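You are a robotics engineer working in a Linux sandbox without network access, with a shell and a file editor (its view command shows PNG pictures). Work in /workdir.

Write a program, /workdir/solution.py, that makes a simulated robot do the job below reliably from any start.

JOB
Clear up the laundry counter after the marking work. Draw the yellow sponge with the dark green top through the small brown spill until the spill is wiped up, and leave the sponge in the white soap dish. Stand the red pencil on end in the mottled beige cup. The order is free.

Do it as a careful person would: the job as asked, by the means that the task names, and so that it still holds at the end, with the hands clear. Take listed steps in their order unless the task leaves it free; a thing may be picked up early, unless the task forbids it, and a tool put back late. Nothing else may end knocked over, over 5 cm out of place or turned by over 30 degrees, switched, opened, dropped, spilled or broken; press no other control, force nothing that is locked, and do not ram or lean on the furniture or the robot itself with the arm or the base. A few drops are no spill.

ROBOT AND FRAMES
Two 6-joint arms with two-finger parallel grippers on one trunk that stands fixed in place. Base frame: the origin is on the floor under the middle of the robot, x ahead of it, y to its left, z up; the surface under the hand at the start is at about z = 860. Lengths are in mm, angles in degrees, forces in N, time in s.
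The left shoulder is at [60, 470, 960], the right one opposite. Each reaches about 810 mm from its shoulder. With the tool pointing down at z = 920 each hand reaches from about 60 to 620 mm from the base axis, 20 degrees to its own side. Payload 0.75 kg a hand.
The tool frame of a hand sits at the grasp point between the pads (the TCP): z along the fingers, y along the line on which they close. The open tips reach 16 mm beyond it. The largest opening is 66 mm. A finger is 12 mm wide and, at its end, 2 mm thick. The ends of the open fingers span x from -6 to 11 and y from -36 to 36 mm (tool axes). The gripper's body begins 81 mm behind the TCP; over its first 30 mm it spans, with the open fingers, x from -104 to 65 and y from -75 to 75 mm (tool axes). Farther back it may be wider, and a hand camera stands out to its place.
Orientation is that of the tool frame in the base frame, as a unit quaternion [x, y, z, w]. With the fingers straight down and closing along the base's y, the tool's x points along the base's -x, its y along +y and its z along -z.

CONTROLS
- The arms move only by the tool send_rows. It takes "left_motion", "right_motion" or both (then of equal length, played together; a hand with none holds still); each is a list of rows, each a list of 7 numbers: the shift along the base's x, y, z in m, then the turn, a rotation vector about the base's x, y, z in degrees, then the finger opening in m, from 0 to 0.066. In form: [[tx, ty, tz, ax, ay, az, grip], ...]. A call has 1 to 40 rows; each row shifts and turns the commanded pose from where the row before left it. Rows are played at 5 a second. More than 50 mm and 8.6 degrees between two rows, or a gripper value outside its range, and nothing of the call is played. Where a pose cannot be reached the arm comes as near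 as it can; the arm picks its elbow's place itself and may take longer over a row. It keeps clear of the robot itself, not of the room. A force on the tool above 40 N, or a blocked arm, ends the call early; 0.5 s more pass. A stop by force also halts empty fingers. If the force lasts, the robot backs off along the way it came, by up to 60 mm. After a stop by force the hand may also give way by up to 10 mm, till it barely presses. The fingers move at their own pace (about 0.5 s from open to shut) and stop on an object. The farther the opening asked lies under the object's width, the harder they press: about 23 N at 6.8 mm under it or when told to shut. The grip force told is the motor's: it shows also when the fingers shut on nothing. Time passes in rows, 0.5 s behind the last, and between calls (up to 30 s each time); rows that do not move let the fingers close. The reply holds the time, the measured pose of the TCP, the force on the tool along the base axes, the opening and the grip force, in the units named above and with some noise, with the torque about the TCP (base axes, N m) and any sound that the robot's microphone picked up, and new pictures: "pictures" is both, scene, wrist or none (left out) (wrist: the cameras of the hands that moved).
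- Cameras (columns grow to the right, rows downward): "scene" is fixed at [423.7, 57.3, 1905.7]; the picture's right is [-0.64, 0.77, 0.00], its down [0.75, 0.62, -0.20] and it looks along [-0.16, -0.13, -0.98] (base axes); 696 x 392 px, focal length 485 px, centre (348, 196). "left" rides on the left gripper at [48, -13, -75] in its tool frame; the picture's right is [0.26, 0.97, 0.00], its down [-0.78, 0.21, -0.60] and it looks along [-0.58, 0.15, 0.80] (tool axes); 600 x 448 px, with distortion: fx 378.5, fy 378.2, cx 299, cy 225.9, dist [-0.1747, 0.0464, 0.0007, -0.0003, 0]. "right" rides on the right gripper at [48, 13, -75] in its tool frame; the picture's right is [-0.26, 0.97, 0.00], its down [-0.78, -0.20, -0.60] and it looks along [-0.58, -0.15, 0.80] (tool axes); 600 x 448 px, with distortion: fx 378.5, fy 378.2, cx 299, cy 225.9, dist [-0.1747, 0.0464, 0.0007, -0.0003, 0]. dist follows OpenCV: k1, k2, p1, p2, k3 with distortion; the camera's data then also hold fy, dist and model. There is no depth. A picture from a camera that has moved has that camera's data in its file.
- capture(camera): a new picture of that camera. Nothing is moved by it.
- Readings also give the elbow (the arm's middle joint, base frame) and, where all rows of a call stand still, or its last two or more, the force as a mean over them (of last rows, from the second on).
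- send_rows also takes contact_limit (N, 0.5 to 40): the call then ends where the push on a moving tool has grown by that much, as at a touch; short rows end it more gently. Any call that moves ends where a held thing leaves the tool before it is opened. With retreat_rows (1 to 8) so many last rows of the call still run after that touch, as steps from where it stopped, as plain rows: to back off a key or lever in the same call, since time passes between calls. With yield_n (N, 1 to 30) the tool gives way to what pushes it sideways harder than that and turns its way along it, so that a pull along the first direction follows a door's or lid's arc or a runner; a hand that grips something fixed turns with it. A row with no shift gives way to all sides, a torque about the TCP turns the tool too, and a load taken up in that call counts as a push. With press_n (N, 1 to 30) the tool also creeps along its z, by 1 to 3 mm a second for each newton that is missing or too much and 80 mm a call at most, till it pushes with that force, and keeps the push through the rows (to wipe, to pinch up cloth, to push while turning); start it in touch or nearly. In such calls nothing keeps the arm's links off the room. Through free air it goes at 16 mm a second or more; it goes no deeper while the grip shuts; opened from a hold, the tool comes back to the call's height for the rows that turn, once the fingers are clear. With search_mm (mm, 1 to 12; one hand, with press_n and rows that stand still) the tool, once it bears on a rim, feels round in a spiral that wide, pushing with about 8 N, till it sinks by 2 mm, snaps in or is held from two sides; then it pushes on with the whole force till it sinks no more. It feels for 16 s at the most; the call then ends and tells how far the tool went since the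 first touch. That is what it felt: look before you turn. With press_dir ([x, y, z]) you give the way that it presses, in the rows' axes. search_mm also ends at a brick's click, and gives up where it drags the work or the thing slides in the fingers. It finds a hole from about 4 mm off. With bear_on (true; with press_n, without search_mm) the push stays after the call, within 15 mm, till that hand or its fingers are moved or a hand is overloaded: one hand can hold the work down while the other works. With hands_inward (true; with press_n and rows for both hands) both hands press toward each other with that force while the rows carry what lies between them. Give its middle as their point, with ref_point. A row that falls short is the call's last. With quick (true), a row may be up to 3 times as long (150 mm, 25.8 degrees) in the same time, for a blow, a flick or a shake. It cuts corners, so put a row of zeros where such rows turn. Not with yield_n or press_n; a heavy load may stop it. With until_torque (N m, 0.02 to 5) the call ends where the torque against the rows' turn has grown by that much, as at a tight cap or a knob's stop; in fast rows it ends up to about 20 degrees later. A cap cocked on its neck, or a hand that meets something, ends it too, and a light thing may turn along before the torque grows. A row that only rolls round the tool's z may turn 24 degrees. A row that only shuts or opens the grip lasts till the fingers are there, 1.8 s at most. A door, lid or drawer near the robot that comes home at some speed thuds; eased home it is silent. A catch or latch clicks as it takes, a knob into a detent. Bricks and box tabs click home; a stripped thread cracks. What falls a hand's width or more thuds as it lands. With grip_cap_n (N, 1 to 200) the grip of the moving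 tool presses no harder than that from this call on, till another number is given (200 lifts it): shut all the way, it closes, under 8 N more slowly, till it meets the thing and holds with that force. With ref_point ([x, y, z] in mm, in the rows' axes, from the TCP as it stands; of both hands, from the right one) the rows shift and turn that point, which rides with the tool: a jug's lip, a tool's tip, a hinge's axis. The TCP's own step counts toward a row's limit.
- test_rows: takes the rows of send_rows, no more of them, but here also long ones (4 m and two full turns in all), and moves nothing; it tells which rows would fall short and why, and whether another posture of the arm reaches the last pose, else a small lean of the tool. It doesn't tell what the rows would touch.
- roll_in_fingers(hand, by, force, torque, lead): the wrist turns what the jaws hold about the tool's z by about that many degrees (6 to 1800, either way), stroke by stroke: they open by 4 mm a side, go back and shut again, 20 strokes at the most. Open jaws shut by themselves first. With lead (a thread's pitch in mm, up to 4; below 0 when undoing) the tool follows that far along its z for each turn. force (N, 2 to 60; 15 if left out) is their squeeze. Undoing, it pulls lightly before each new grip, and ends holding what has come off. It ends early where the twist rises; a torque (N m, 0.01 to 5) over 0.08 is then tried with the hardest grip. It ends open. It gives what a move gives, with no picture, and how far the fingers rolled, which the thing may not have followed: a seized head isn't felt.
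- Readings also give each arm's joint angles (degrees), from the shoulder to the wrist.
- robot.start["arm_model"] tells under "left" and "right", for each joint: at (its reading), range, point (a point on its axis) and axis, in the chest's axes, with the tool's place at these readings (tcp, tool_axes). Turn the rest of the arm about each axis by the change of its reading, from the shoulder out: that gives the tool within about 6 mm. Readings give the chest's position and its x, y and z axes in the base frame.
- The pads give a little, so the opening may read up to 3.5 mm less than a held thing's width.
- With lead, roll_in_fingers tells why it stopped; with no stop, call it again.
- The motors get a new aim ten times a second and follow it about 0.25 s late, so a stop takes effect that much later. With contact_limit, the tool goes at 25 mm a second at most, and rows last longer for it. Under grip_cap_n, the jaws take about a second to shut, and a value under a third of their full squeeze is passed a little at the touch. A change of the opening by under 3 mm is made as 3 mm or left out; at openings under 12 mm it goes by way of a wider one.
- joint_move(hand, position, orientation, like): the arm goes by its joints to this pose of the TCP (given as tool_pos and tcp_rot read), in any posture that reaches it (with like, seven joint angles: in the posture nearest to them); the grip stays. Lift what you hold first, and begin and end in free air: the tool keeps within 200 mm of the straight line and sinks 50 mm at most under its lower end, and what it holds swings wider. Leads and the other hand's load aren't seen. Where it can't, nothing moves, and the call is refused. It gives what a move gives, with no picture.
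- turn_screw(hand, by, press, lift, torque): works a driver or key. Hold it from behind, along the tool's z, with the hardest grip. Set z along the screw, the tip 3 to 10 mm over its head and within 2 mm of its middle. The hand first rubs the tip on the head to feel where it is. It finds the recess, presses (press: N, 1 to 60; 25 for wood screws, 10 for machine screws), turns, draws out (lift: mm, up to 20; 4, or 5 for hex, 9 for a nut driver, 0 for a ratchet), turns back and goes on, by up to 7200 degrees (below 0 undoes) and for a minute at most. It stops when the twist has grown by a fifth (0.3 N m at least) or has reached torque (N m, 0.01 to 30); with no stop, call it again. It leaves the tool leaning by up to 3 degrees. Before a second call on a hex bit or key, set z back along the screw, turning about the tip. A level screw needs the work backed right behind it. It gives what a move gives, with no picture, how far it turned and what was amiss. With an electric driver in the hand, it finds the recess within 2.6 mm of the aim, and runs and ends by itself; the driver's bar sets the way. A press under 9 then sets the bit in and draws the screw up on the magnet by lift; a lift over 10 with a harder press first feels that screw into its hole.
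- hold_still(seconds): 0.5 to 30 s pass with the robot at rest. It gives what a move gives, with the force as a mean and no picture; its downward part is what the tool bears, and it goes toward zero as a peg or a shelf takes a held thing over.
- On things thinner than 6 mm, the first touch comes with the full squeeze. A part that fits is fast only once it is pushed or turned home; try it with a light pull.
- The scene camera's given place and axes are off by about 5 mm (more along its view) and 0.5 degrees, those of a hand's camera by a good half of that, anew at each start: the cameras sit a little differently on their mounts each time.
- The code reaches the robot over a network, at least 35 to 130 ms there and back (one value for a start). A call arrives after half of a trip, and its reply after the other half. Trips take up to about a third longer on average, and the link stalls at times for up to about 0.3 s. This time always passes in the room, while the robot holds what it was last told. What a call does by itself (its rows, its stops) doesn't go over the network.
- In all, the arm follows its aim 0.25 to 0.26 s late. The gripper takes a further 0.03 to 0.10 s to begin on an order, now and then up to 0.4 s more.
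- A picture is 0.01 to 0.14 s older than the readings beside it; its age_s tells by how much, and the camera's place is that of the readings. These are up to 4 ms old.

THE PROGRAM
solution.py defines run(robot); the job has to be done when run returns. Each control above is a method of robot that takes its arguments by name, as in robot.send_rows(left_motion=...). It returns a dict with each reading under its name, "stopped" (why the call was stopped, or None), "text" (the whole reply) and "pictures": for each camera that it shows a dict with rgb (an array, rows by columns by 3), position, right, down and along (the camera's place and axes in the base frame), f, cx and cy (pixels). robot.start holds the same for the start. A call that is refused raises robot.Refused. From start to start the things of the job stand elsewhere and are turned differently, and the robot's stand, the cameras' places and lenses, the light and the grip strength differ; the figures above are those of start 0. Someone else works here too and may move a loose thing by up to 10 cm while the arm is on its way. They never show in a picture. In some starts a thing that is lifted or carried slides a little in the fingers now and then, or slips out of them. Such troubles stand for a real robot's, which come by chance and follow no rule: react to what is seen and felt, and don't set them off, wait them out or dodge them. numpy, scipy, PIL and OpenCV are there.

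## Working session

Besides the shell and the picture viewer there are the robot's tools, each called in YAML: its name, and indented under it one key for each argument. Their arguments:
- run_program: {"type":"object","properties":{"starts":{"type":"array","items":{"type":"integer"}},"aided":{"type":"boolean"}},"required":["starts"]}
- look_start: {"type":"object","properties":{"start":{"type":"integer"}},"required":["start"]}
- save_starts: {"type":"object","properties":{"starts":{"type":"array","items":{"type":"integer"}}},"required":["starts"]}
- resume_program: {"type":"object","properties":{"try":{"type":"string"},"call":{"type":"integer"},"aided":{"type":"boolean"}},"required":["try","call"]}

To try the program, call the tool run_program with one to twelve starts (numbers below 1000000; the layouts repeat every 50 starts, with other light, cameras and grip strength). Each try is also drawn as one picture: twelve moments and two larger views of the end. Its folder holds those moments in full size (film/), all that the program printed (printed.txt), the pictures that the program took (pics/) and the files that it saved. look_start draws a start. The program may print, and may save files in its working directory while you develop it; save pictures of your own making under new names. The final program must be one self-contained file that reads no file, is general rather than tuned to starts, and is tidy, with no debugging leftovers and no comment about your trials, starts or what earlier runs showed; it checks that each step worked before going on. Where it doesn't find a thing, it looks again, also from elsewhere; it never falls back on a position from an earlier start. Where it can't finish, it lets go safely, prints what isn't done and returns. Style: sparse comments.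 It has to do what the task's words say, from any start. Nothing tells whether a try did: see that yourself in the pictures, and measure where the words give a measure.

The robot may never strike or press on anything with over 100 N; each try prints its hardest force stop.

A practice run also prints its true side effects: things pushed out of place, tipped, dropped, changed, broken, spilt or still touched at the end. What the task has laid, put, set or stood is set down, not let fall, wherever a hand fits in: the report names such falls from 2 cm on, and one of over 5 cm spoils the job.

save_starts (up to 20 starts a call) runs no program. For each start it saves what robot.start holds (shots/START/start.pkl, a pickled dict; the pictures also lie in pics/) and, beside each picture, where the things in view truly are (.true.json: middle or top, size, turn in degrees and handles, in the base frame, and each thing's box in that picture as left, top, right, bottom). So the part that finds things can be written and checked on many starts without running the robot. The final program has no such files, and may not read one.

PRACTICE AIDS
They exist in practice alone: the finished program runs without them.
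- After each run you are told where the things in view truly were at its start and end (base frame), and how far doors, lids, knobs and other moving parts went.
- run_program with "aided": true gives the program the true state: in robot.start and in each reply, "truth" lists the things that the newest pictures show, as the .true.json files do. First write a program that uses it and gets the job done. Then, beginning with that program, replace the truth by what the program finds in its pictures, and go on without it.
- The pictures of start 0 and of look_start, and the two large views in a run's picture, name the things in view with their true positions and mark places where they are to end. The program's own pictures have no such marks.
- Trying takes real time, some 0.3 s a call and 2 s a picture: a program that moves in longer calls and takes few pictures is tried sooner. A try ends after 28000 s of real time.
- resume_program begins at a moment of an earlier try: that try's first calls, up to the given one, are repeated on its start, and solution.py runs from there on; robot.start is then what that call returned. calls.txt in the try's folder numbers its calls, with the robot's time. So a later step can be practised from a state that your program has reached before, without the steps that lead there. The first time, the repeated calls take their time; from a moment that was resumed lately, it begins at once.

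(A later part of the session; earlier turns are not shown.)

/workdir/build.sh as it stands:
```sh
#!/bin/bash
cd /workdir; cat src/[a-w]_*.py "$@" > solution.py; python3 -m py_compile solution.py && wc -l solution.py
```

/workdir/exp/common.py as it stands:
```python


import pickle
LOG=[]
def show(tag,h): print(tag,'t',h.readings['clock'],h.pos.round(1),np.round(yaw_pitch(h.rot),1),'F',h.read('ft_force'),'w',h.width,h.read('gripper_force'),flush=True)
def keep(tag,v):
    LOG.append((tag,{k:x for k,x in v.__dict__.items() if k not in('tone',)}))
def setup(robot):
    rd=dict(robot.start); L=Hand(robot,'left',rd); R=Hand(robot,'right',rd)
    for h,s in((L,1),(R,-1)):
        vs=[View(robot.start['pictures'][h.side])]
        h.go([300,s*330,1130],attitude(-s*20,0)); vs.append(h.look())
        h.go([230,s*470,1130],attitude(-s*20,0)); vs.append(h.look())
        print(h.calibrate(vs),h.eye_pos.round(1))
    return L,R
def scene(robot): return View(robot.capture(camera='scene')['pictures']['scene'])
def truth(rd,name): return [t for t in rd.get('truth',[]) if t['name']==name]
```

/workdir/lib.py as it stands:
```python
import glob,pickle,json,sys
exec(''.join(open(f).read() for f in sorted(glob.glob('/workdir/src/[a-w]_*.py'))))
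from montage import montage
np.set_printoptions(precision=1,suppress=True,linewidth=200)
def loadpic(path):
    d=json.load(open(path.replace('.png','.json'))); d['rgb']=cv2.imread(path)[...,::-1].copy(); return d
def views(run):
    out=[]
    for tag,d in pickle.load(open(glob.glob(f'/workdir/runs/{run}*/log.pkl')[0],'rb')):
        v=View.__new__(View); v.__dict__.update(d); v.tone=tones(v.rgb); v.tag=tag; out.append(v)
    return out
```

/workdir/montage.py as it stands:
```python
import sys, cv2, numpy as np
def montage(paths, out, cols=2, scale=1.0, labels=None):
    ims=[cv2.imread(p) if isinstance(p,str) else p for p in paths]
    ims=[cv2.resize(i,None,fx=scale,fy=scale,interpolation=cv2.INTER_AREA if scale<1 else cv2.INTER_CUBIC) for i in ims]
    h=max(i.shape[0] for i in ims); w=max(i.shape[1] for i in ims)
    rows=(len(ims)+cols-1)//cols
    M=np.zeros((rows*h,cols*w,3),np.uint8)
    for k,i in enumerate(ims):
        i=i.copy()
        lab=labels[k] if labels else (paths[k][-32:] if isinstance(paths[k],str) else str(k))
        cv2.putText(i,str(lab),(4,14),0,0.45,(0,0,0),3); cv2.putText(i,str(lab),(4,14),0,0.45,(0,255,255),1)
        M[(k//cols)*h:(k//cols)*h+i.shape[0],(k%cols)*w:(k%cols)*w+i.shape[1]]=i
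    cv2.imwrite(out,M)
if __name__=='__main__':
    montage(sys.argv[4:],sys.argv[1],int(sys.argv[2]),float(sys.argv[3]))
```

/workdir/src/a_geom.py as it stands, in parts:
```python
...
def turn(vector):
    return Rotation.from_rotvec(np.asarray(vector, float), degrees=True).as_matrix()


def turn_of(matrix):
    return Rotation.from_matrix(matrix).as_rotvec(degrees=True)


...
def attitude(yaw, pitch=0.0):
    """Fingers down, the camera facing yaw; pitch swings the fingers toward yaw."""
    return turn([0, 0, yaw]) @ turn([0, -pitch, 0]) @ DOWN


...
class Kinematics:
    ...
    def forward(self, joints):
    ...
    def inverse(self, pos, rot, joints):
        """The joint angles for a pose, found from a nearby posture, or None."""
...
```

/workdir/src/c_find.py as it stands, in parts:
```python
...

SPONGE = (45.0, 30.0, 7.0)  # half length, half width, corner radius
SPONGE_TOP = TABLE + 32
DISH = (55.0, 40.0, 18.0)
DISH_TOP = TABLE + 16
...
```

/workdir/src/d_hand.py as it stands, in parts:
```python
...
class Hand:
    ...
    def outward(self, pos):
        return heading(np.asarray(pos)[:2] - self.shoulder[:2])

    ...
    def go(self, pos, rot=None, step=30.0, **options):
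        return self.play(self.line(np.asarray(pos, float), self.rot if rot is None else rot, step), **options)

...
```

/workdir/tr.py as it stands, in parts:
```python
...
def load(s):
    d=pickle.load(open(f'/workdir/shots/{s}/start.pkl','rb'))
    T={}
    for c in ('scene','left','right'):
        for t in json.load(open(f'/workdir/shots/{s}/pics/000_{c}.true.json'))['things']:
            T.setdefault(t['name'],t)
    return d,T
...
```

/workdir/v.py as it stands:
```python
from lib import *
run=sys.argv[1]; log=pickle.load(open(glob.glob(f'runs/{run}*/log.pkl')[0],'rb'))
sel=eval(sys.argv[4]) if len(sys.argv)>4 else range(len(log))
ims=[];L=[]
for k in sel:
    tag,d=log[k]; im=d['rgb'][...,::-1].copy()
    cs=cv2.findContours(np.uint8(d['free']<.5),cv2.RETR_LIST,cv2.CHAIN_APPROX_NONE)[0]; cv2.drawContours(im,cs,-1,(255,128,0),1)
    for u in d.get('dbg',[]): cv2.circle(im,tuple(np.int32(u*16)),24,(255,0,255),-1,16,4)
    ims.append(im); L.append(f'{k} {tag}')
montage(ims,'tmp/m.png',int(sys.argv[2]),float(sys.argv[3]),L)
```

View /workdir/tmp/m.png

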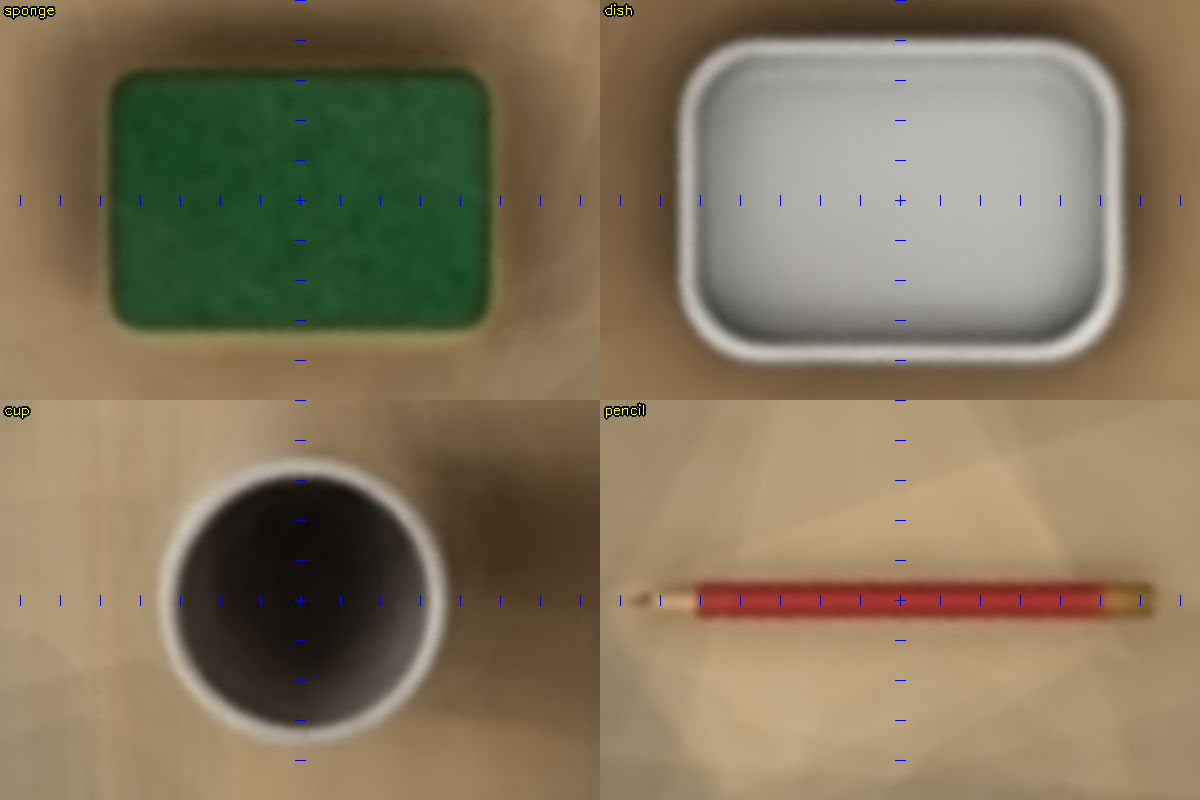

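```bash
cd /workdir
sed -i 's/^SPONGE = (45.0, 30.0, 7.0)/SPONGE = (47.5, 32.5, 7.0)/; s/^DISH = (55.0, 40.0, 18.0)/DISH = (55.0, 40.0, 20.0)/' src/c_find.py
cat >> exp/common.py <<'E'
class Spy:
    def __init__(s,r): s.r=r; s.start=r.start; s.Refused=r.Refused; s.calls=[]
    def __getattr__(s,n):
        f=getattr(s.r,n)
        def g(**k):
            o=f(**k); s.calls.append((n,k,{a:b for a,b in o.items() if a!='pictures'})); return o
        return g
    def save(s): pickle.dump(({a:b for a,b in s.start.items() if a!='pictures'},s.calls),open('calls.pkl','wb')); pickle.dump(LOG,open('log.pkl','wb'))
E
cat > exp/e4.py <<'E'


def run(robot):
    robot=Spy(robot); rd=dict(robot.start); L=Hand(robot,'left',rd); R=Hand(robot,'right',rd)
    L.go([230,470,1130],attitude(0,0))
    rng=np.random.default_rng(0)
    for p,pitch in(([380,-250,1000],0),([400,-130,980],35),([520,-10,980],38)):
        R.go(p,attitude(R.outward(p),pitch))
        for j in (0,1,2,3,4,5):
            for d in(3,-3,-3,3):
                q=R.joints; dq=np.zeros(6); dq[j]=d
                a,b=R.kin.forward(q)[:2]; c,e=R.kin.forward(q+dq)[:2]
                row=[*((c-a)/3000),*(turn_of(e@b.T)/3),.066]
                rd.update(robot.send_rows(right_motion=[[float(x) for x in row]]*3))
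    robot.save()
E
./build.sh exp/common.py exp/e4.py
```

```text
589 solution.py
```

run_program:
  starts: [3,8]
  aided: true

```text
start 3: the program ran to its end; ended at 91 s after 76 calls; force stops 0; side effects: bath sponge was laid on the spill, not wiped over it; picture: runs/006_start3/film.png
truly, at the start (base frame, mm): sponge middle [391.0, -100.0, 876.0]; soap dish middle [529.0, -221.0, 868.0], turned -105.0 degrees; eye pencil middle [490.0, 125.0, 864.0], turned -97.0 degrees; brush cup middle [394.0, 211.0, 905.0], turned 16.0 degrees; ultrasonic cleaner start button middle [521.0, 320.0, 909.0], slid to -0.0 (shut 0.0, open 4.0); ultrasonic cleaner lid middle [608.0, 360.0, 984.0], turned to -0.0 degrees (shut 0.0, open 105.0)
truly, at the end (base frame, mm): sponge middle [391.0, -100.0, 876.0]; soap dish middle [529.0, -221.0, 868.0], turned -105.0 degrees; eye pencil middle [490.0, 125.0, 864.0], turned -97.0 degrees; brush cup middle [394.0, 211.0, 905.0], turned 16.0 degrees; battery charger middle [650.0, 100.0, 875.0], turned -90.0 degrees; battery charger spring contact middle [689.0, 68.0, 886.0], slid to -0.0 (shut 0.0, open 4.0); battery charger spring contact middle [689.0, 89.0, 886.0], slid to -0.0 (shut 0.0, open 4.0); battery charger spring contact middle [689.0, 110.0, 886.0], slid to -0.0 (shut 0.0, open 4.0); battery charger spring contact middle [689.0, 131.0, 886.0], slid to -0.0 (shut 0.0, open 4.0); mixing cup middle [420.0, 600.0, 903.0], turned -90.0 degrees; ultrasonic cleaner start button middle [521.0, 320.0, 909.0], slid to -0.0 (shut 0.0, open 4.0); hand vacuum middle [750.0, -209.0, 936.0], turned -90.0 degrees; battery charger cord middle [820.0, 135.0, 891.0]; ultrasonic cleaner lid middle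 [608.0, 360.0, 984.0], turned to -0.0 degrees (shut 0.0, open 105.0); ultrasonic cleaner middle [592.0, 360.0, 920.0], turned -90.0 degrees; battery charger plug middle [888.0, 140.0, 1020.0], turned -90.0 degrees
truly, parts that move: ultrasonic cleaner start button slides from 0 (shut) to 4 (open) mm: -0 at the start, -0 to -0 on the way, -0 at the end; ultrasonic cleaner lid turns from 0 (shut) to 105 (open) degrees: -0 at the start, -0 to -0 on the way, -0 at the end; hand vacuum power button slides from 0 (shut) to 2 (open) mm: -0 at the start, -0 to -0 on the way, -0 at the end; towel warmer door turns from 0 (shut) to 110 (open) degrees: 0 at the start, 0 to 0 on the way, 0 at the end; battery charger spring contact slides from 0 (shut) to 4 (open) mm: -0 at the start, -0 to -0 on the way, -0 at the end

start 8: the program ran to its end; ended at 95 s after 76 calls; force stops 0; side effects: bath sponge was laid on the spill, not wiped over it; picture: runs/006_start8/film.png
truly, at the start (base frame, mm): sponge middle [511.0, -101.0, 876.0]; soap dish middle [602.0, -253.0, 868.0], turned 15.0 degrees; eye pencil middle [434.0, 99.0, 864.0], turned 88.0 degrees; brush cup middle [380.0, 189.0, 905.0], turned 35.0 degrees; ultrasonic cleaner start button middle [521.0, 320.0, 909.0], slid to -0.0 (shut 0.0, open 4.0); green wiping cloth middle [412.0, -422.0, 863.0], its own corners [[313.0, -318.0, 863.0], [307.0, -516.0, 863.0], [506.0, -522.0, 864.0], [512.0, -325.0, 865.0]], 100% lying open
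truly, at the end (base frame, mm): sponge middle [511.0, -101.0, 876.0]; soap dish middle [602.0, -253.0, 868.0], turned 15.0 degrees; eye pencil middle [434.0, 99.0, 864.0], turned 88.0 degrees; brush cup middle [380.0, 189.0, 905.0], turned 35.0 degrees; battery charger middle [650.0, 100.0, 875.0], turned -90.0 degrees; battery charger spring contact middle [689.0, 68.0, 886.0], slid to -0.0 (shut 0.0, open 4.0); battery charger spring contact middle [689.0, 89.0, 886.0], slid to -0.0 (shut 0.0, open 4.0); battery charger spring contact middle [689.0, 110.0, 886.0], slid to -0.0 (shut 0.0, open 4.0); battery charger spring contact middle [689.0, 131.0, 886.0], slid to -0.0 (shut 0.0, open 4.0); hand vacuum middle [750.0, -209.0, 936.0], turned -90.0 degrees; mixing cup middle [420.0, 600.0, 903.0], turned -90.0 degrees; ultrasonic cleaner start button middle [521.0, 320.0, 909.0], slid to -0.0 (shut 0.0, open 4.0); battery charger cord middle [820.0, 135.0, 891.0]; ultrasonic cleaner lid middle [608.0, 360.0, 984.0], turned to -0.0 degrees (shut 0.0, open 105.0); ultrasonic cleaner middle [592.0, 360.0, 920.0], turned -90.0 degrees; battery charger plug middle [888.0, 140.0, 1020.0], turned -90.0 degrees
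truly, parts that move: ultrasonic cleaner start button slides from 0 (shut) to 4 (open) mm: -0 at the start, -0 to -0 on the way, -0 at the end; ultrasonic cleaner lid turns from 0 (shut) to 105 (open) degrees: -0 at the start, -0 to -0 on the way, -0 at the end; hand vacuum power button slides from 0 (shut) to 2 (open) mm: -0 at the start, -0 to -0 on the way, -0 at the end; towel warmer door turns from 0 (shut) to 110 (open) degrees: 0 at the start, 0 to 0 on the way, 0 at the end; battery charger spring contact slides from 0 (shut) to 4 (open) mm: -0 at the start, -0 to -0 on the way, -0 at the end
```

```bash
cd /workdir; cat > a2.py <<'E'
from lib import *
np.set_printoptions(precision=2)
def trace(run,side='right'):
    st,calls=pickle.load(open(glob.glob(f'/workdir/runs/{run}*/calls.pkl')[0],'rb'))
    K=Kinematics(st['arm_model'][side],np.array([0,0,960.]))
    p=np.array(st[side+'_tool_pos']); R=Rotation.from_quat(st[side+'_tcp_rot']).as_matrix(); out=[]
    for n,k,r in calls:
        if side+'_motion' not in k: continue
        for w in k[side+'_motion']: p=p+np.array(w[:3])*1000; R=turn(w[3:6])@R
        qm=np.array(r[side+'_joint angles'])[K.used]; pm=np.array(r[side+'_tool_pos'])
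        qm=K.inverse(pm,Rotation.from_quat(r[side+'_tcp_rot']).as_matrix(),qm)
        out.append((qm,K.inverse(p,R,qm),pm,p.copy(),[x for x in r if 'reach' in x],r))
    return out
if __name__=='__main__':
  for run in('006_start3','006_start8'):
    T=trace(run)
    for b in range(3):
        B=T[25*b:25*b+25]; print(run,B[0][0],B[0][1]-B[0][0],[x[4] for x in B if x[4]])
        for j in range(6): print('   J',j+1,np.array([(B[1+4*j+i][1]-B[1+4*j+i][0])[j] for i in range(4)]),end='' if j%3<2 else '\n')
E
python3 a2.py
```

```text
006_start3 [34.11  5.68 93.56  0.87 80.9  -0.62] [ 0.38  0.81 -0.09 -0.76 -0.71  0.42] []
   J 1 [1.   0.55 0.61 0.85]   J 2 [ 1.15 -1.06 -0.98  1.26]   J 3 [-0.08 -0.99 -0.58  0.32]
   J 4 [-0.73 -1.09 -1.26 -0.71]   J 5 [-0.2  -0.77 -1.09 -0.37]   J 6 [0.96 0.82 0.67 1.14]
006_start3 [ 44.9    5.6  106.4   -0.08  33.77   0.37] [ 0.76  0.43 -0.47 -2.36 -0.82  2.46] []
   J 1 [0.71 0.47 0.3  0.96]   J 2 [ 1.36 -0.7  -1.21  1.21]   J 3 [-0.44 -0.54 -0.93 -0.26]
   J 4 [-1.87 -2.27 -2.49 -2.48]   J 5 [-0.28 -0.72 -1.02 -0.3 ]   J 6 [2.66 2.29 3.42 3.4 ]
006_start3 [45.02 36.65 59.11 -0.47 46.74  0.78] [ 0.49  1.48 -2.66 -1.46  0.54  1.35] []
   J 1 [0.58 0.3  0.43 0.5 ]   J 2 [ 0.94 -1.74 -1.94  0.73]   J 3 [-0.64 -1.67 -1.57 -0.8 ]
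   J 4 [-1.36 -1.95 -1.84 -1.19]   J 5 [ 0.84 -0.32  0.22  0.81]   J 6 [1.92 1.3  0.89 1.63]
006_start8 [34.    5.77 92.65  0.71 81.18 -0.34] [ 0.52  0.69  0.77 -0.71 -1.01  0.31] []
   J 1 [0.78 0.21 0.39 0.69]   J 2 [ 0.87 -1.01 -1.34  0.83]   J 3 [-0.04 -0.84 -0.48  0.24]
   J 4 [-0.56 -1.05 -1.15 -0.64]   J 5 [-0.25 -0.66 -0.94 -0.29]   J 6 [0.87 0.31 0.34 0.7 ]
006_start8 [ 44.68   5.74 105.6   -0.05  34.39   0.02] [ 0.81  0.14  0.24 -1.99 -1.13  2.07] []
   J 1 [0.75 0.45 0.53 0.6 ]   J 2 [ 1.05 -1.01 -1.01  1.06]   J 3 [-0.25 -0.67 -0.8  -0.22]
   J 4 [-1.78 -2.72 -2.26 -2.03]   J 5 [ 0.07 -0.7  -0.6   0.04]   J 6 [2.06 2.43 2.11 2.85]
006_start8 [44.9  37.1  58.82 -0.16 46.52  0.36] [ 0.49  0.74 -2.13 -1.43  0.67  1.48] []
   J 1 [0.54 0.15 0.29 0.69]   J 2 [ 1.1  -1.74 -1.59  0.65]   J 3 [-1.03 -1.32 -1.95 -1.69]
   J 4 [-1.44 -1.64 -1.44 -1.37]   J 5 [ 0.88 -0.15  0.01  0.82]   J 6 [1.23 0.95 1.61 1.42]
```

```bash
cd /workdir && ls && cat build.sh && wc -l src/*.py exp/*.py
```

```text
__pycache__
a1.py
a2.py
b1.py
b2.py
build.sh
c1.py
d1.py
exp
f1.py
f2.py
f3.py
g1.py
kin.py
lib.py
montage.py
o1.py
pics
pnp.py
runs
shots
solution.py
src
start0
tmp
tr.py
v.py
#!/bin/bash
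cd /workdir; cat src/[a-w]_*.py "$@" > solution.py; python3 -m py_compile solution.py && wc -l solution.py
   86 src/a_geom.py
   95 src/b_view.py
  172 src/c_find.py
  142 src/d_hand.py
   54 src/e_fit.py
   25 exp/common.py
   16 exp/e2.py
   35 exp/e3.py
   15 exp/e4.py
  640 total
```

```bash
cd /workdir && cat src/a_geom.py src/b_view.py
```

```text
"""Wipe the spill with the sponge, leave it in the soap dish, and stand the pencil in the cup."""
import cv2
import numpy as np
from scipy import ndimage
from scipy.optimize import least_squares
from scipy.spatial.transform import Rotation

TABLE = 860.0
UP = np.array([0.0, 0.0, 1.0])
DOWN = np.diag([-1.0, 1.0, -1.0])
OPEN = 66.0
TIP = 16.0


def turn(vector):
    return Rotation.from_rotvec(np.asarray(vector, float), degrees=True).as_matrix()


def turn_of(matrix):
    return Rotation.from_matrix(matrix).as_rotvec(degrees=True)


def wrap(angle, period=360.0):
    return (angle + period / 2) % period - period / 2


def heading(vector):
    return float(np.degrees(np.arctan2(vector[1], vector[0])))


def toward(yaw):
    return np.array([np.cos(np.radians(yaw)), np.sin(np.radians(yaw)), 0.0])


def at(xy, z):
    return np.array([xy[0], xy[1], z], float)


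def attitude(yaw, pitch=0.0):
    """Fingers down, the camera facing yaw; pitch swings the fingers toward yaw."""
    return turn([0, 0, yaw]) @ turn([0, -pitch, 0]) @ DOWN


def yaw_pitch(rot):
    yaw = heading(rot[:, 1]) - 90
    return yaw, float(np.degrees(np.arctan2(rot[:, 2] @ toward(yaw), -rot[2, 2])))


class Kinematics:
    def __init__(self, model, chest):
        self.used = [i for i, (low, high) in enumerate(model["range"]) if high > low]
        self.zero, self.limits, points, axes = (
            np.array(model[key], float)[self.used] for key in ("at", "range", "point", "axis"))
        self.points = points + chest
        self.axes = axes / np.linalg.norm(axes, axis=1, keepdims=True)
        self.tcp = np.array(model["tcp"]) + chest
        self.rot = Rotation.from_matrix(np.array(model["tool_axes"]).T).as_matrix()

    def forward(self, joints):
        rot, shift, points, axes = np.eye(3), np.zeros(3), [], []
        steps = turn(self.axes * (joints - self.zero)[:, None])
        for point, axis, step in zip(self.points, self.axes, steps):
            points.append(rot @ point + shift)
            axes.append(rot @ axis)
            shift = shift + rot @ (point - step @ point)
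            rot = rot @ step
        tcp, axes = rot @ self.tcp + shift, np.array(axes)
        jacobian = np.vstack([np.radians(np.cross(axes, tcp - np.array(points)).T), axes.T])
        return tcp, rot @ self.rot, jacobian

    def inverse(self, pos, rot, joints):
        """The joint angles for a pose, found from a nearby posture, or None."""
        joints = np.array(joints, float)
        for _ in range(25):
            tcp, now, jacobian = self.forward(joints)
            miss = np.r_[pos - tcp, turn_of(rot @ now.T)]
            if np.abs(miss).max() < 0.05:
                return joints
            step = np.linalg.solve(jacobian.T @ jacobian + 1e-3 * np.eye(6), jacobian.T @ miss)
            joints += step * min(1.0, 20 / np.abs(step).max())
        return None

    def margin(self, joints):
        if joints is None:
            return -1.0
        return float(min((joints - self.limits[:, 0]).min(), (self.limits[:, 1] - joints).min()))


def tones(rgb):
    """Log red/green, log green/blue and log brightness, relative to the counter's wood."""
    log = np.log(rgb.astype(np.float32) + 6)
    tone = np.dstack([log[..., 0] - log[..., 1], log[..., 1] - log[..., 2], log[..., 1]])
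    red, yellow, light = np.moveaxis(tone, 2, 0)
    wood = (red > 0.06) & (red < 0.36) & (yellow > 0.19) & (yellow < 0.55) & (light > 4.4)
    usual = np.median(tone[wood], axis=0) if wood.mean() > 0.02 else [0.15, 0.31, 5.0]
    return tone - np.float32(usual)


def ramp(value, zero, one):
    return np.clip((value - zero) / (one - zero), 0, 1)


def sample(image, uv, border=0.0):
    uv = np.float32(uv)
    return cv2.remap(image, uv[..., 0], uv[..., 1], cv2.INTER_LINEAR, borderValue=(border,) * 3)


class View:
    """A picture with its camera's pose."""

    def __init__(self, picture, rot=None, pos=None):
        self.rgb = picture["rgb"]
        self.tone = tones(self.rgb)
        self.focal = np.array([picture["f"], picture.get("fy", picture["f"])])
        self.centre = np.array([picture["cx"], picture["cy"]])
        self.dist = np.array(picture.get("dist", np.zeros(5)), float)
        axes = np.array([picture["right"], picture["down"], picture["along"]], float).T
        self.rot = Rotation.from_matrix(axes).as_matrix() if rot is None else rot
        self.pos = np.array(picture["position"], float) if pos is None else pos
        self.free = np.ones(self.rgb.shape[:2], np.float32)

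    def project(self, points, rot=None, pos=None):
        rot, pos = (self.rot, self.pos) if rot is None else (rot, pos)
        local = (np.asarray(points, float) - pos) @ rot
        depth = np.maximum(local[..., 2], 1e-3 + 0.2 * np.abs(local[..., :2]).max(-1))
        x, y = local[..., 0] / depth, local[..., 1] / depth
        k1, k2, p1, p2, k3 = self.dist
        r = x * x + y * y
        gain = 1 + r * (k1 + r * (k2 + r * k3))
        return self.centre + self.focal * np.stack(
            [x * gain + 2 * p1 * x * y + p2 * (r + 2 * x * x),
             y * gain + p1 * (r + 2 * y * y) + 2 * p2 * x * y], -1)

    def rays(self, uv):
        flat = ((np.asarray(uv, float) - self.centre) / self.focal).reshape(-1, 1, 2)
        flat = cv2.undistortPointsIter(flat, np.eye(3), self.dist, None, None, (3, 30, 1e-8))[:, 0]
        return np.c_[flat, np.ones(len(flat))] @ self.rot.T

    def hit(self, uv, z):
        rays = self.rays(uv)
        return self.pos + rays * (z - self.pos[2]) / np.minimum(rays[:, 2:], -1e-3)


def edge_offsets(score, free, uv, normals, reach):
    """Along each normal, where score falls most steeply, and by how much."""
    steps = np.arange(-reach - 2, reach + 3)
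    line = uv[:, None] + steps[None, :, None] * normals[:, None]
    profile, seen = sample(score, line), sample(free, line) > 0.99
    fall = (profile[:, :-4] + profile[:, 1:-3] - profile[:, 3:-1] - profile[:, 4:]) / 2
    fall *= seen[:, :-4] & seen[:, 4:]
    best = np.clip(np.argmax(fall * (1 - 0.3 * np.abs(steps[2:-2]) / reach), 1), 1, 2 * reach - 1)
    before, peak, after = (fall[np.arange(len(uv)), best + k] for k in (-1, 0, 1))
    nudge = np.clip(0.5 * (after - before) / np.maximum(2 * peak - before - after, 1e-6), -1, 1)
    return best - reach + nudge, peak * (before > 0) * (after > 0)


def fit_outline(outline, spread, score, free, reaches, least=0.12):
    """Fit the parameters of outline(x) -> (points, points just outside) to the edges of score.

    Returns them with the share of visible points that lie on an edge, and the count of those."""
    x, spread = np.zeros(len(spread)), np.array(spread, float)
    for reach in reaches:
        uv, outside = outline(x)
        normals = (outside - uv) / np.linalg.norm(outside - uv, axis=1, keepdims=True)
        offset, strength = edge_offsets(score, free, uv, normals, reach)
        good = strength > least
        if good.sum() < 8:
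            return x, 0.0, 0
        edges = uv + normals * offset[:, None]

        def misses(x):
            return ((outline(x)[0] - edges) * normals).sum(1)[good]

        def residuals(x):
            miss = misses(x)
            return np.r_[0.5 * miss / (1 + (miss / (0.3 * reach)) ** 2) ** 0.35, x / spread]

        x = least_squares(residuals, x, x_scale=spread, max_nfev=12).x
    count = int((np.abs(misses(x)) < 2.0).sum())
    visible = sample(free, uv[None])[0] > 0.99
    return x, count / max(1, visible.sum()), count
```

```bash
cd /workdir && cat src/c_find.py src/d_hand.py src/e_fit.py
```

```text
CELL = 2.0
CORNER = np.array([200.0, -500.0])
GRID = CORNER + CELL * np.dstack(np.mgrid[:290, :510])

SPONGE = (47.5, 32.5, 7.0)  # half length, half width, corner radius
SPONGE_TOP = TABLE + 32
DISH = (55.0, 40.0, 20.0)
DISH_TOP = TABLE + 16
PENCIL_HALF, PAINT_HALF, PENCIL_RADIUS = 65.0, 51.0, 4.5
CUP_RADIUS, CUP_TOP, CUP_FLOOR = 35.5, TABLE + 90, TABLE + 7


class Thing:
    def __init__(self, xy, yaw=0.0, score=1.0):
        self.xy, self.yaw, self.score = np.array(xy[:2], float), float(yaw), float(score)

    def local(self, xy):
        return (np.asarray(xy)[..., :2] - self.xy) @ turn([0, 0, self.yaw])[:2, :2]


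def box_distance(local, shape):
    """Signed distance from a rounded rectangle."""
    over = np.abs(local) - np.array(shape[:2]) + shape[2]
    return np.linalg.norm(np.maximum(over, 0), axis=-1) + np.minimum(over.max(-1), 0) - shape[2]


def green(tone):
    return ramp(tone[..., 0], -0.3, -0.8) * ramp(tone[..., 1], -0.25, 0.0)


def grey(tone):
    return ramp(tone[..., 1], -0.05, -0.19) * ramp(np.abs(tone[..., 0] + 0.12), 0.26, 0.16)


def white(tone):
    return grey(tone) * ramp(tone[..., 2], -1.2, -0.6)


def red(tone):
    return ramp(tone[..., 0] - 0.55 * np.maximum(tone[..., 1], 0), 0.2, 0.55)


def brown(tone):
    return ramp(tone[..., 1], 0.25, 0.6) * ramp(tone[..., 0], 0.12, 0.3) * (1 - red(tone))


def wooden(tone):
    """Bare counter, in light or in shadow."""
    shade = np.clip(-tone[..., 2], 0, 1.2)
    return (ramp(np.abs(tone[..., 0] - 0.06 * shade), 0.2, 0.12)
            * ramp(np.abs(tone[..., 1] - 0.07 * shade - 0.03), 0.24, 0.15)
            * ramp(tone[..., 2], -2.2, -1.7))


def from_above(view, score, z):
    """score and the seen area, resampled onto the counter's grid at height z."""
    uv = view.project(np.dstack([GRID, np.full(GRID.shape[:2], z)]))
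    seen = np.float32(sample(view.free, uv) > 0.99)
    return sample(np.float32(score), uv) * seen, seen


def best_box(view, score, z, shape, inner, outer, allowed, step=6):
    """The best place for a rounded rectangle with score in the band inner and none in outer."""
    score, seen = from_above(view, score, z)
    reach = int((np.hypot(*shape[:2]) + outer[1]) / CELL) + 1
    offsets = CELL * np.dstack(np.mgrid[-reach:reach + 1, -reach:reach + 1])
    best = Thing((0, 0), 0, -1)
    for yaw in range(0, 180, step):
        distance = box_distance(Thing((0, 0), yaw).local(offsets), shape)
        means = []
        for (low, high), least in ((inner, 0.8), (outer, 0.3)):
            kernel = np.float32((distance > low) & (distance <= high))
            total, share = (cv2.filter2D(image, -1, kernel / kernel.sum(), borderType=cv2.BORDER_CONSTANT)
                            for image in (score, seen))
            means.append(total / np.maximum(share, least))
        fit = (means[0] - 1.3 * means[1]) * allowed
        cell = np.unravel_index(np.argmax(fit), fit.shape)
        if fit[cell] > best.score:
            best = Thing(GRID[cell], yaw, fit[cell])
    return best


def region(near=None, radius=160.0):
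    inside = (GRID[..., 0] > 240) & (GRID[..., 0] < 730) & (np.abs(GRID[..., 1]) < 470)
    return inside if near is None else inside & (np.linalg.norm(GRID - near, axis=2) < radius)


def find_sponge(view, allowed):
    allowed = allowed & (GRID[..., 1] < 330)
    found = best_box(view, green(view.tone), SPONGE_TOP, SPONGE, (-99, -2), (4, 12), allowed)
    return found if found.score > 0.55 else None


def find_dish(view, allowed):
    found = best_box(view, white(view.tone), DISH_TOP - 4, DISH, (-99, -2), (4, 12), allowed)
    return found if found.score > 0.55 else None


def find_pencil(view, allowed):
    score = red(view.tone)
    shape = (PAINT_HALF, 3.0, 0.0)
    found = best_box(view, score, TABLE + PENCIL_RADIUS, shape, (-99, 0), (6, 12), allowed, 4)
    if found.score < 0.35:
        return None
    weight = from_above(view, score, TABLE + PENCIL_RADIUS)[0]
    weight *= box_distance(found.local(GRID), (PAINT_HALF + 15, 10.0, 0.0)) < 0
    points, weight = GRID[weight > 0.3], weight[weight > 0.3]
    middle = np.average(points, 0, weight)
    axis = np.linalg.eigh(np.cov(points.T, aweights=weight))[1][:, 1]
    ends = np.percentile((points - middle) @ axis, [1, 99])
    return Thing(middle + axis * ends.mean(), heading(axis), found.score)


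def ring(radius, count=48):
    angles = np.linspace(0, 2 * np.pi, count, endpoint=False)
    return radius * np.c_[np.cos(angles), np.sin(angles)]


def cup_outline(view, xy, rot=None, pos=None):
    """Points on the cup's silhouette, and points just outside them."""
    eye = view.pos if pos is None else pos
    normals = ring(1.0)
    facing = normals @ (eye[:2] - xy) > CUP_RADIUS
    z = np.where(facing, TABLE + 2, CUP_TOP)
    radius = np.where(facing, CUP_RADIUS - 1.5, CUP_RADIUS)[:, None]
    return [view.project(np.c_[xy + normals * (radius + out), z], rot, pos) for out in (0, 1)]


def find_cup(view, allowed):
    """A pale ring at the rim's height, round a darker inside, on a grey body that stands on wood."""
    light, seen = from_above(view, view.tone[..., 2], CUP_TOP)
    pale = from_above(view, white(view.tone), CUP_TOP)[0]
    votes = np.zeros_like(light)
    for normal in ring(1.0, 32):
        def shifted(image, radius):
            shift = np.float32([[1, 0, -normal[1] * radius / CELL], [0, 1, -normal[0] * radius / CELL]])
            return cv2.warpAffine(image, shift, image.shape[::-1])
        rim = np.maximum(shifted(light, CUP_RADIUS - 1), shifted(light, CUP_RADIUS - 3))
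        rise = ramp(rim - shifted(light, CUP_RADIUS - 8), 0.0, 0.2) * shifted(seen, CUP_RADIUS - 8)
        votes += rise * shifted(pale, CUP_RADIUS - 2) / 32
    votes *= allowed
    peaks = np.argwhere((votes == ndimage.maximum_filter(votes, 9)) & (votes > 0.2))
    best, body, wood = None, np.float32(1 - wooden(view.tone)), np.float32(wooden(view.tone))
    for cell in sorted(map(tuple, peaks), key=lambda c: -votes[c])[:12]:
        near = tuple(slice(max(c - 2, 0), c + 3) for c in cell)
        weight = np.maximum(votes[near] - 0.7 * votes[cell], 0).ravel()
        xy = np.average(GRID[near].reshape(-1, 2), 0, weight)
        edge, outside = cup_outline(view, xy)
        filled = sample(body, (edge - 5 * (outside - edge))[None]).mean()
        alone = sample(wood, (edge + 7 * (outside - edge))[None]).mean()
        score = votes[cell] * (0.4 + 0.6 * filled) * (0.4 + 0.6 * alone)
        if score > 0.3 and (best is None or score > best.score):
            best = Thing(xy, 0, score)
    return best


def find_spill(view, allowed, least=250.0):
    """The grid points of the largest brown patch that lies on wood, or None."""
    wet = (from_above(view, brown(view.tone), TABLE)[0] > 0.5) & allowed
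    wood = from_above(view, wooden(view.tone), TABLE)[0]
    labels, count = ndimage.label(ndimage.binary_opening(wet))
    best = None
    for label in range(1, count + 1):
        patch = labels == label
        area = patch.sum() * CELL ** 2
        if least < area < 12000 and (best is None or patch.sum() > len(best)):
            around = ndimage.binary_dilation(patch, iterations=5) & ~ndimage.binary_dilation(patch, iterations=2)
            if wood[around].mean() > 0.65:
                best = GRID[patch]
    return best


class Trouble(Exception):
    """A step did not go as planned."""


def finger_outline(view, rot, pos):
    """Points on the silhouette of the open fingertips in a hand's picture, and points just outside."""
    front, back, outer = np.array([[8.1, 33, TIP], [-1.6, 33, TIP], [8.1, 35.4, TIP]])
    edges = ((outer + [5.9, 11.5, -28], outer), (front, back), (back, back + [-10.1, 2.8, -28]))
    steps = np.linspace(0.1, 0.9, 12)[:, None]
    points, outside = [], []
    for side in (1, -1):
        for start, end in edges:
            uv = view.project((start + (end - start) * steps) * [1, side, 1], rot, pos)
            along = (uv[-1] - uv[0]) / np.linalg.norm(uv[-1] - uv[0])
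            points.append(uv)
            outside.append(uv + side * np.array([-along[1], along[0]]))
    return np.vstack(points), np.vstack(outside)


class Hand:
    def __init__(self, robot, side, readings):
        self.robot, self.side, self.readings = robot, side, readings
        self.kin = Kinematics(robot.start["arm_model"][side], np.array(robot.start["chest position"]))
        self.shoulder = self.kin.points[1]
        self.grip = OPEN
        camera = View(robot.start["pictures"][side])
        self.eye_rot, self.eye_pos = self.rot.T @ camera.rot, (camera.pos - self.pos) @ self.rot

    def read(self, name):
        return np.array(self.readings[f"{self.side}_{name}"], float)

    @property
    def pos(self):
        return self.read("tool_pos")

    @property
    def rot(self):
        return Rotation.from_quat(self.read("tcp_rot")).as_matrix()

    @property
    def joints(self):
        return self.read("joint angles")[self.kin.used]

    @property
    def width(self):
        return float(self.read("gripper_width"))

    def outward(self, pos):
        return heading(np.asarray(pos)[:2] - self.shoulder[:2])

    def posture(self, pos, rot):
        """The elbow-up joint angles for a pose, or None."""
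        wrist = pos - 200 * rot[:, 2]
        if np.linalg.norm(wrist - self.shoulder) > 615:
            return None
        swing = self.outward(wrist) * self.kin.axes[0, 2]
        roll = wrap(self.outward(wrist) - yaw_pitch(rot)[0]) * self.kin.axes[0, 2]
        return self.kin.inverse(pos, rot, [swing, 10, 80, 0, 60, roll])

    def slack(self, pos, rot):
        return self.kin.margin(self.posture(pos, rot))

    def line(self, pos, rot, step=30.0):
        """Poses on the straight way to a pose, turning the way that the wrist allows."""
        ends = []
        for p, r in ((self.pos, self.rot), (pos, rot)):
            yaw, pitch = yaw_pitch(r)
            yaw = self.outward(p) + wrap(yaw - self.outward(p))
            ends.append(np.r_[p, yaw, pitch, turn_of(attitude(yaw, pitch).T @ r)])
        start, change = ends[0], ends[1] - ends[0]
        angle = np.hypot(*change[3:5]) + np.linalg.norm(change[5:])
        count = int(max(1, np.ceil(np.linalg.norm(change[:3]) / step), np.ceil(angle / 7)))
        states = start + change * np.linspace(0, 1, count + 1)[1:, None]
        return [(s[:3], attitude(*s[3:5]) @ turn(s[5:])) for s in states]

    def play(self, poses, **options):
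        """Move through poses; the reason for an early stop, or None."""
        rows, (pos, rot) = [], (self.pos, self.rot)
        for next_pos, next_rot in poses:
            rows.append([*((next_pos - pos) / 1000), *turn_of(next_rot @ rot.T), self.grip / 1000])
            pos, rot = next_pos, next_rot
        for first in range(0, len(rows), 40):
            motion = {f"{self.side}_motion": [[float(v) for v in row] for row in rows[first:first + 40]]}
            reply = self.robot.send_rows(**motion, **options)
            self.readings.update(reply)
            if reply["stopped"]:
                return reply["stopped"]
        return None

    def go(self, pos, rot=None, step=30.0, **options):
        return self.play(self.line(np.asarray(pos, float), self.rot if rot is None else rot, step), **options)

    def settle(self, pos, rot, tolerance=1.0, tries=6):
        """Work off what the joints' friction and sag leave of a move."""
        for _ in range(tries):
            if np.linalg.norm(pos - self.pos) < tolerance and np.linalg.norm(turn_of(rot @ self.rot.T)) < 1.5:
                break
            self.go(pos, rot)

    def set_grip(self, opening, rows=2, **options):
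        self.grip = float(opening)
        return self.play([(self.pos, self.rot)] * rows, **options)

    def look(self):
        self.play([(self.pos, self.rot)], pictures="wrist")
        view = View(self.readings["pictures"][self.side], self.rot @ self.eye_rot, self.pos + self.rot @ self.eye_pos)
        view.tool_pos, view.tool_rot = self.pos, self.rot
        view.free = self.past_fingers(view)
        return view

    def past_fingers(self, view):
        free = np.full(view.rgb.shape[:2], 255, np.uint8)
        blade = [(8.1, 0, TIP), (-1.6, 0, TIP), (8.1, 2.4, TIP), (19, 24, -36), (19, 0, -36), (-21, 0, -36)]
        root = [(x, y, z) for x in (-28, 28) for y in (0, 27) for z in (-38, -50)]
        for side in (1, -1):
            for corners in (np.array(blade), np.array(root)):
                points = np.vstack([corners * k + corner * (1 - k) for corner in corners for k in (0.25, 0.5, 1)])
                uv = view.project((points + [0, self.width / 2, 0]) * [1, side, 1], self.eye_rot, self.eye_pos)
                cv2.fillConvexPoly(free, cv2.convexHull(np.int32(uv)), 0)
        return np.float32(cv2.erode(free, np.ones((9, 9))) > 0)

    def calibrate(self, views):
        """Find where the camera sits from the open fingertips, the only dark thing common to all views."""
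        view = views[0]
        dark = ramp(np.max([v.rgb.max(2) for v in views], 0).astype(np.float32), 170, 30)
        soft = cv2.GaussianBlur(dark, (0, 0), 2)

        def contrast(pos):
            uv, outside = finger_outline(view, self.eye_rot, pos)
            normals = 4 * (outside - uv)
            return (sample(soft, (uv - normals)[None]) - sample(soft, (uv + normals)[None])).mean()

        shifts = np.arange(-9, 9.1, 1.5)
        rough = max((self.eye_pos + self.eye_rot @ [a, b, 0] for a in shifts for b in shifts), key=contrast)
        x, share, _ = fit_outline(
            lambda x: finger_outline(view, self.eye_rot @ turn(x[3:]), rough + x[:3]),
            [4, 4, 4, 0.3, 0.3, 0.3], dark, np.ones_like(dark), (10, 5, 3))
        if share > 0.6:
            self.eye_pos, self.eye_rot = rough + x[:3], self.eye_rot @ turn(x[3:])
        return share > 0.6


def box_rim(shape, spacing=3.0):
    """Points round a rounded rectangle, and their outward normals."""
    points, normals = [], []
    inner = np.array(shape[:2]) - shape[2]
    for k, corner in enumerate(([1, 1], [-1, 1], [-1, -1], [1, -1])):
        for angle in np.arange(90 * k + 15, 90 * k + 90, 30):
            normals.append(toward(angle)[:2])
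            points.append(inner * corner + shape[2] * normals[-1])
        normal, along = toward(90 * k + 90)[:2], toward(90 * k + 180)[:2]
        for step in np.arange(spacing / 2, 2 * inner[k % 2], spacing):
            normals.append(normal)
            points.append(inner * corner + shape[2] * normal + step * along)
    return np.array(points), np.array(normals)


class Sighting(Thing):
    """A thing as fitted in a hand's picture, with the hand's own tilt and height error there."""

    def __init__(self, xy, yaw, score, tilt, lift):
        super().__init__(xy, yaw, score)
        self.tilt, self.lift = tilt, lift


def fit_box(view, score, guess, shape, top, skirt, taper=0.0, prior=None):
    """Fit a level box whose colour reaches skirt below its top; the hand's pose is corrected with it."""
    points, normals = box_rim(shape)
    tilt, lift = (np.zeros(3), 0.0) if prior is None else (prior.tilt, prior.lift)

    def camera(x):
        fix = turn(tilt + [x[3], x[4], 0])
        return fix @ view.rot, view.tool_pos + fix @ (view.pos - view.tool_pos) + UP * (lift + x[5])

    placed = Thing(guess.xy, guess.yaw)
    facing = ((placed.local(view.pos) - points) * normals).sum(1) > taper / skirt * (top - view.pos[2])
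    facing = ((placed.local(view.pos) - points) * normals).sum(1) > taper / skirt * (view.pos[2] - top)
    z = np.where(facing, top - skirt, top)
    points = points - normals * (taper * facing)[:, None]

    def outline(x):
        spin = turn([0, 0, guess.yaw + x[2]])[:2, :2]
        return [view.project(np.c_[guess.xy + x[:2] + (points + out * normals) @ spin.T, z], *camera(x))
                for out in (0.0, 0.5)]

    x, share, count = fit_outline(outline, [30, 30, 10, 3, 3, 6], np.float32(score), view.free, (30, 20, 12, 6, 3))
    view.dbg = outline(x)[0]
    if share < 0.6 or count < 25:
        return None
    return Sighting(guess.xy + x[:2], guess.yaw + x[2], share, tilt + [x[3], x[4], 0], lift + x[5])


def fit_sponge(view, guess, prior=None):
    return fit_box(view, green(view.tone), guess, SPONGE, SPONGE_TOP, 7.0, prior=prior)
```

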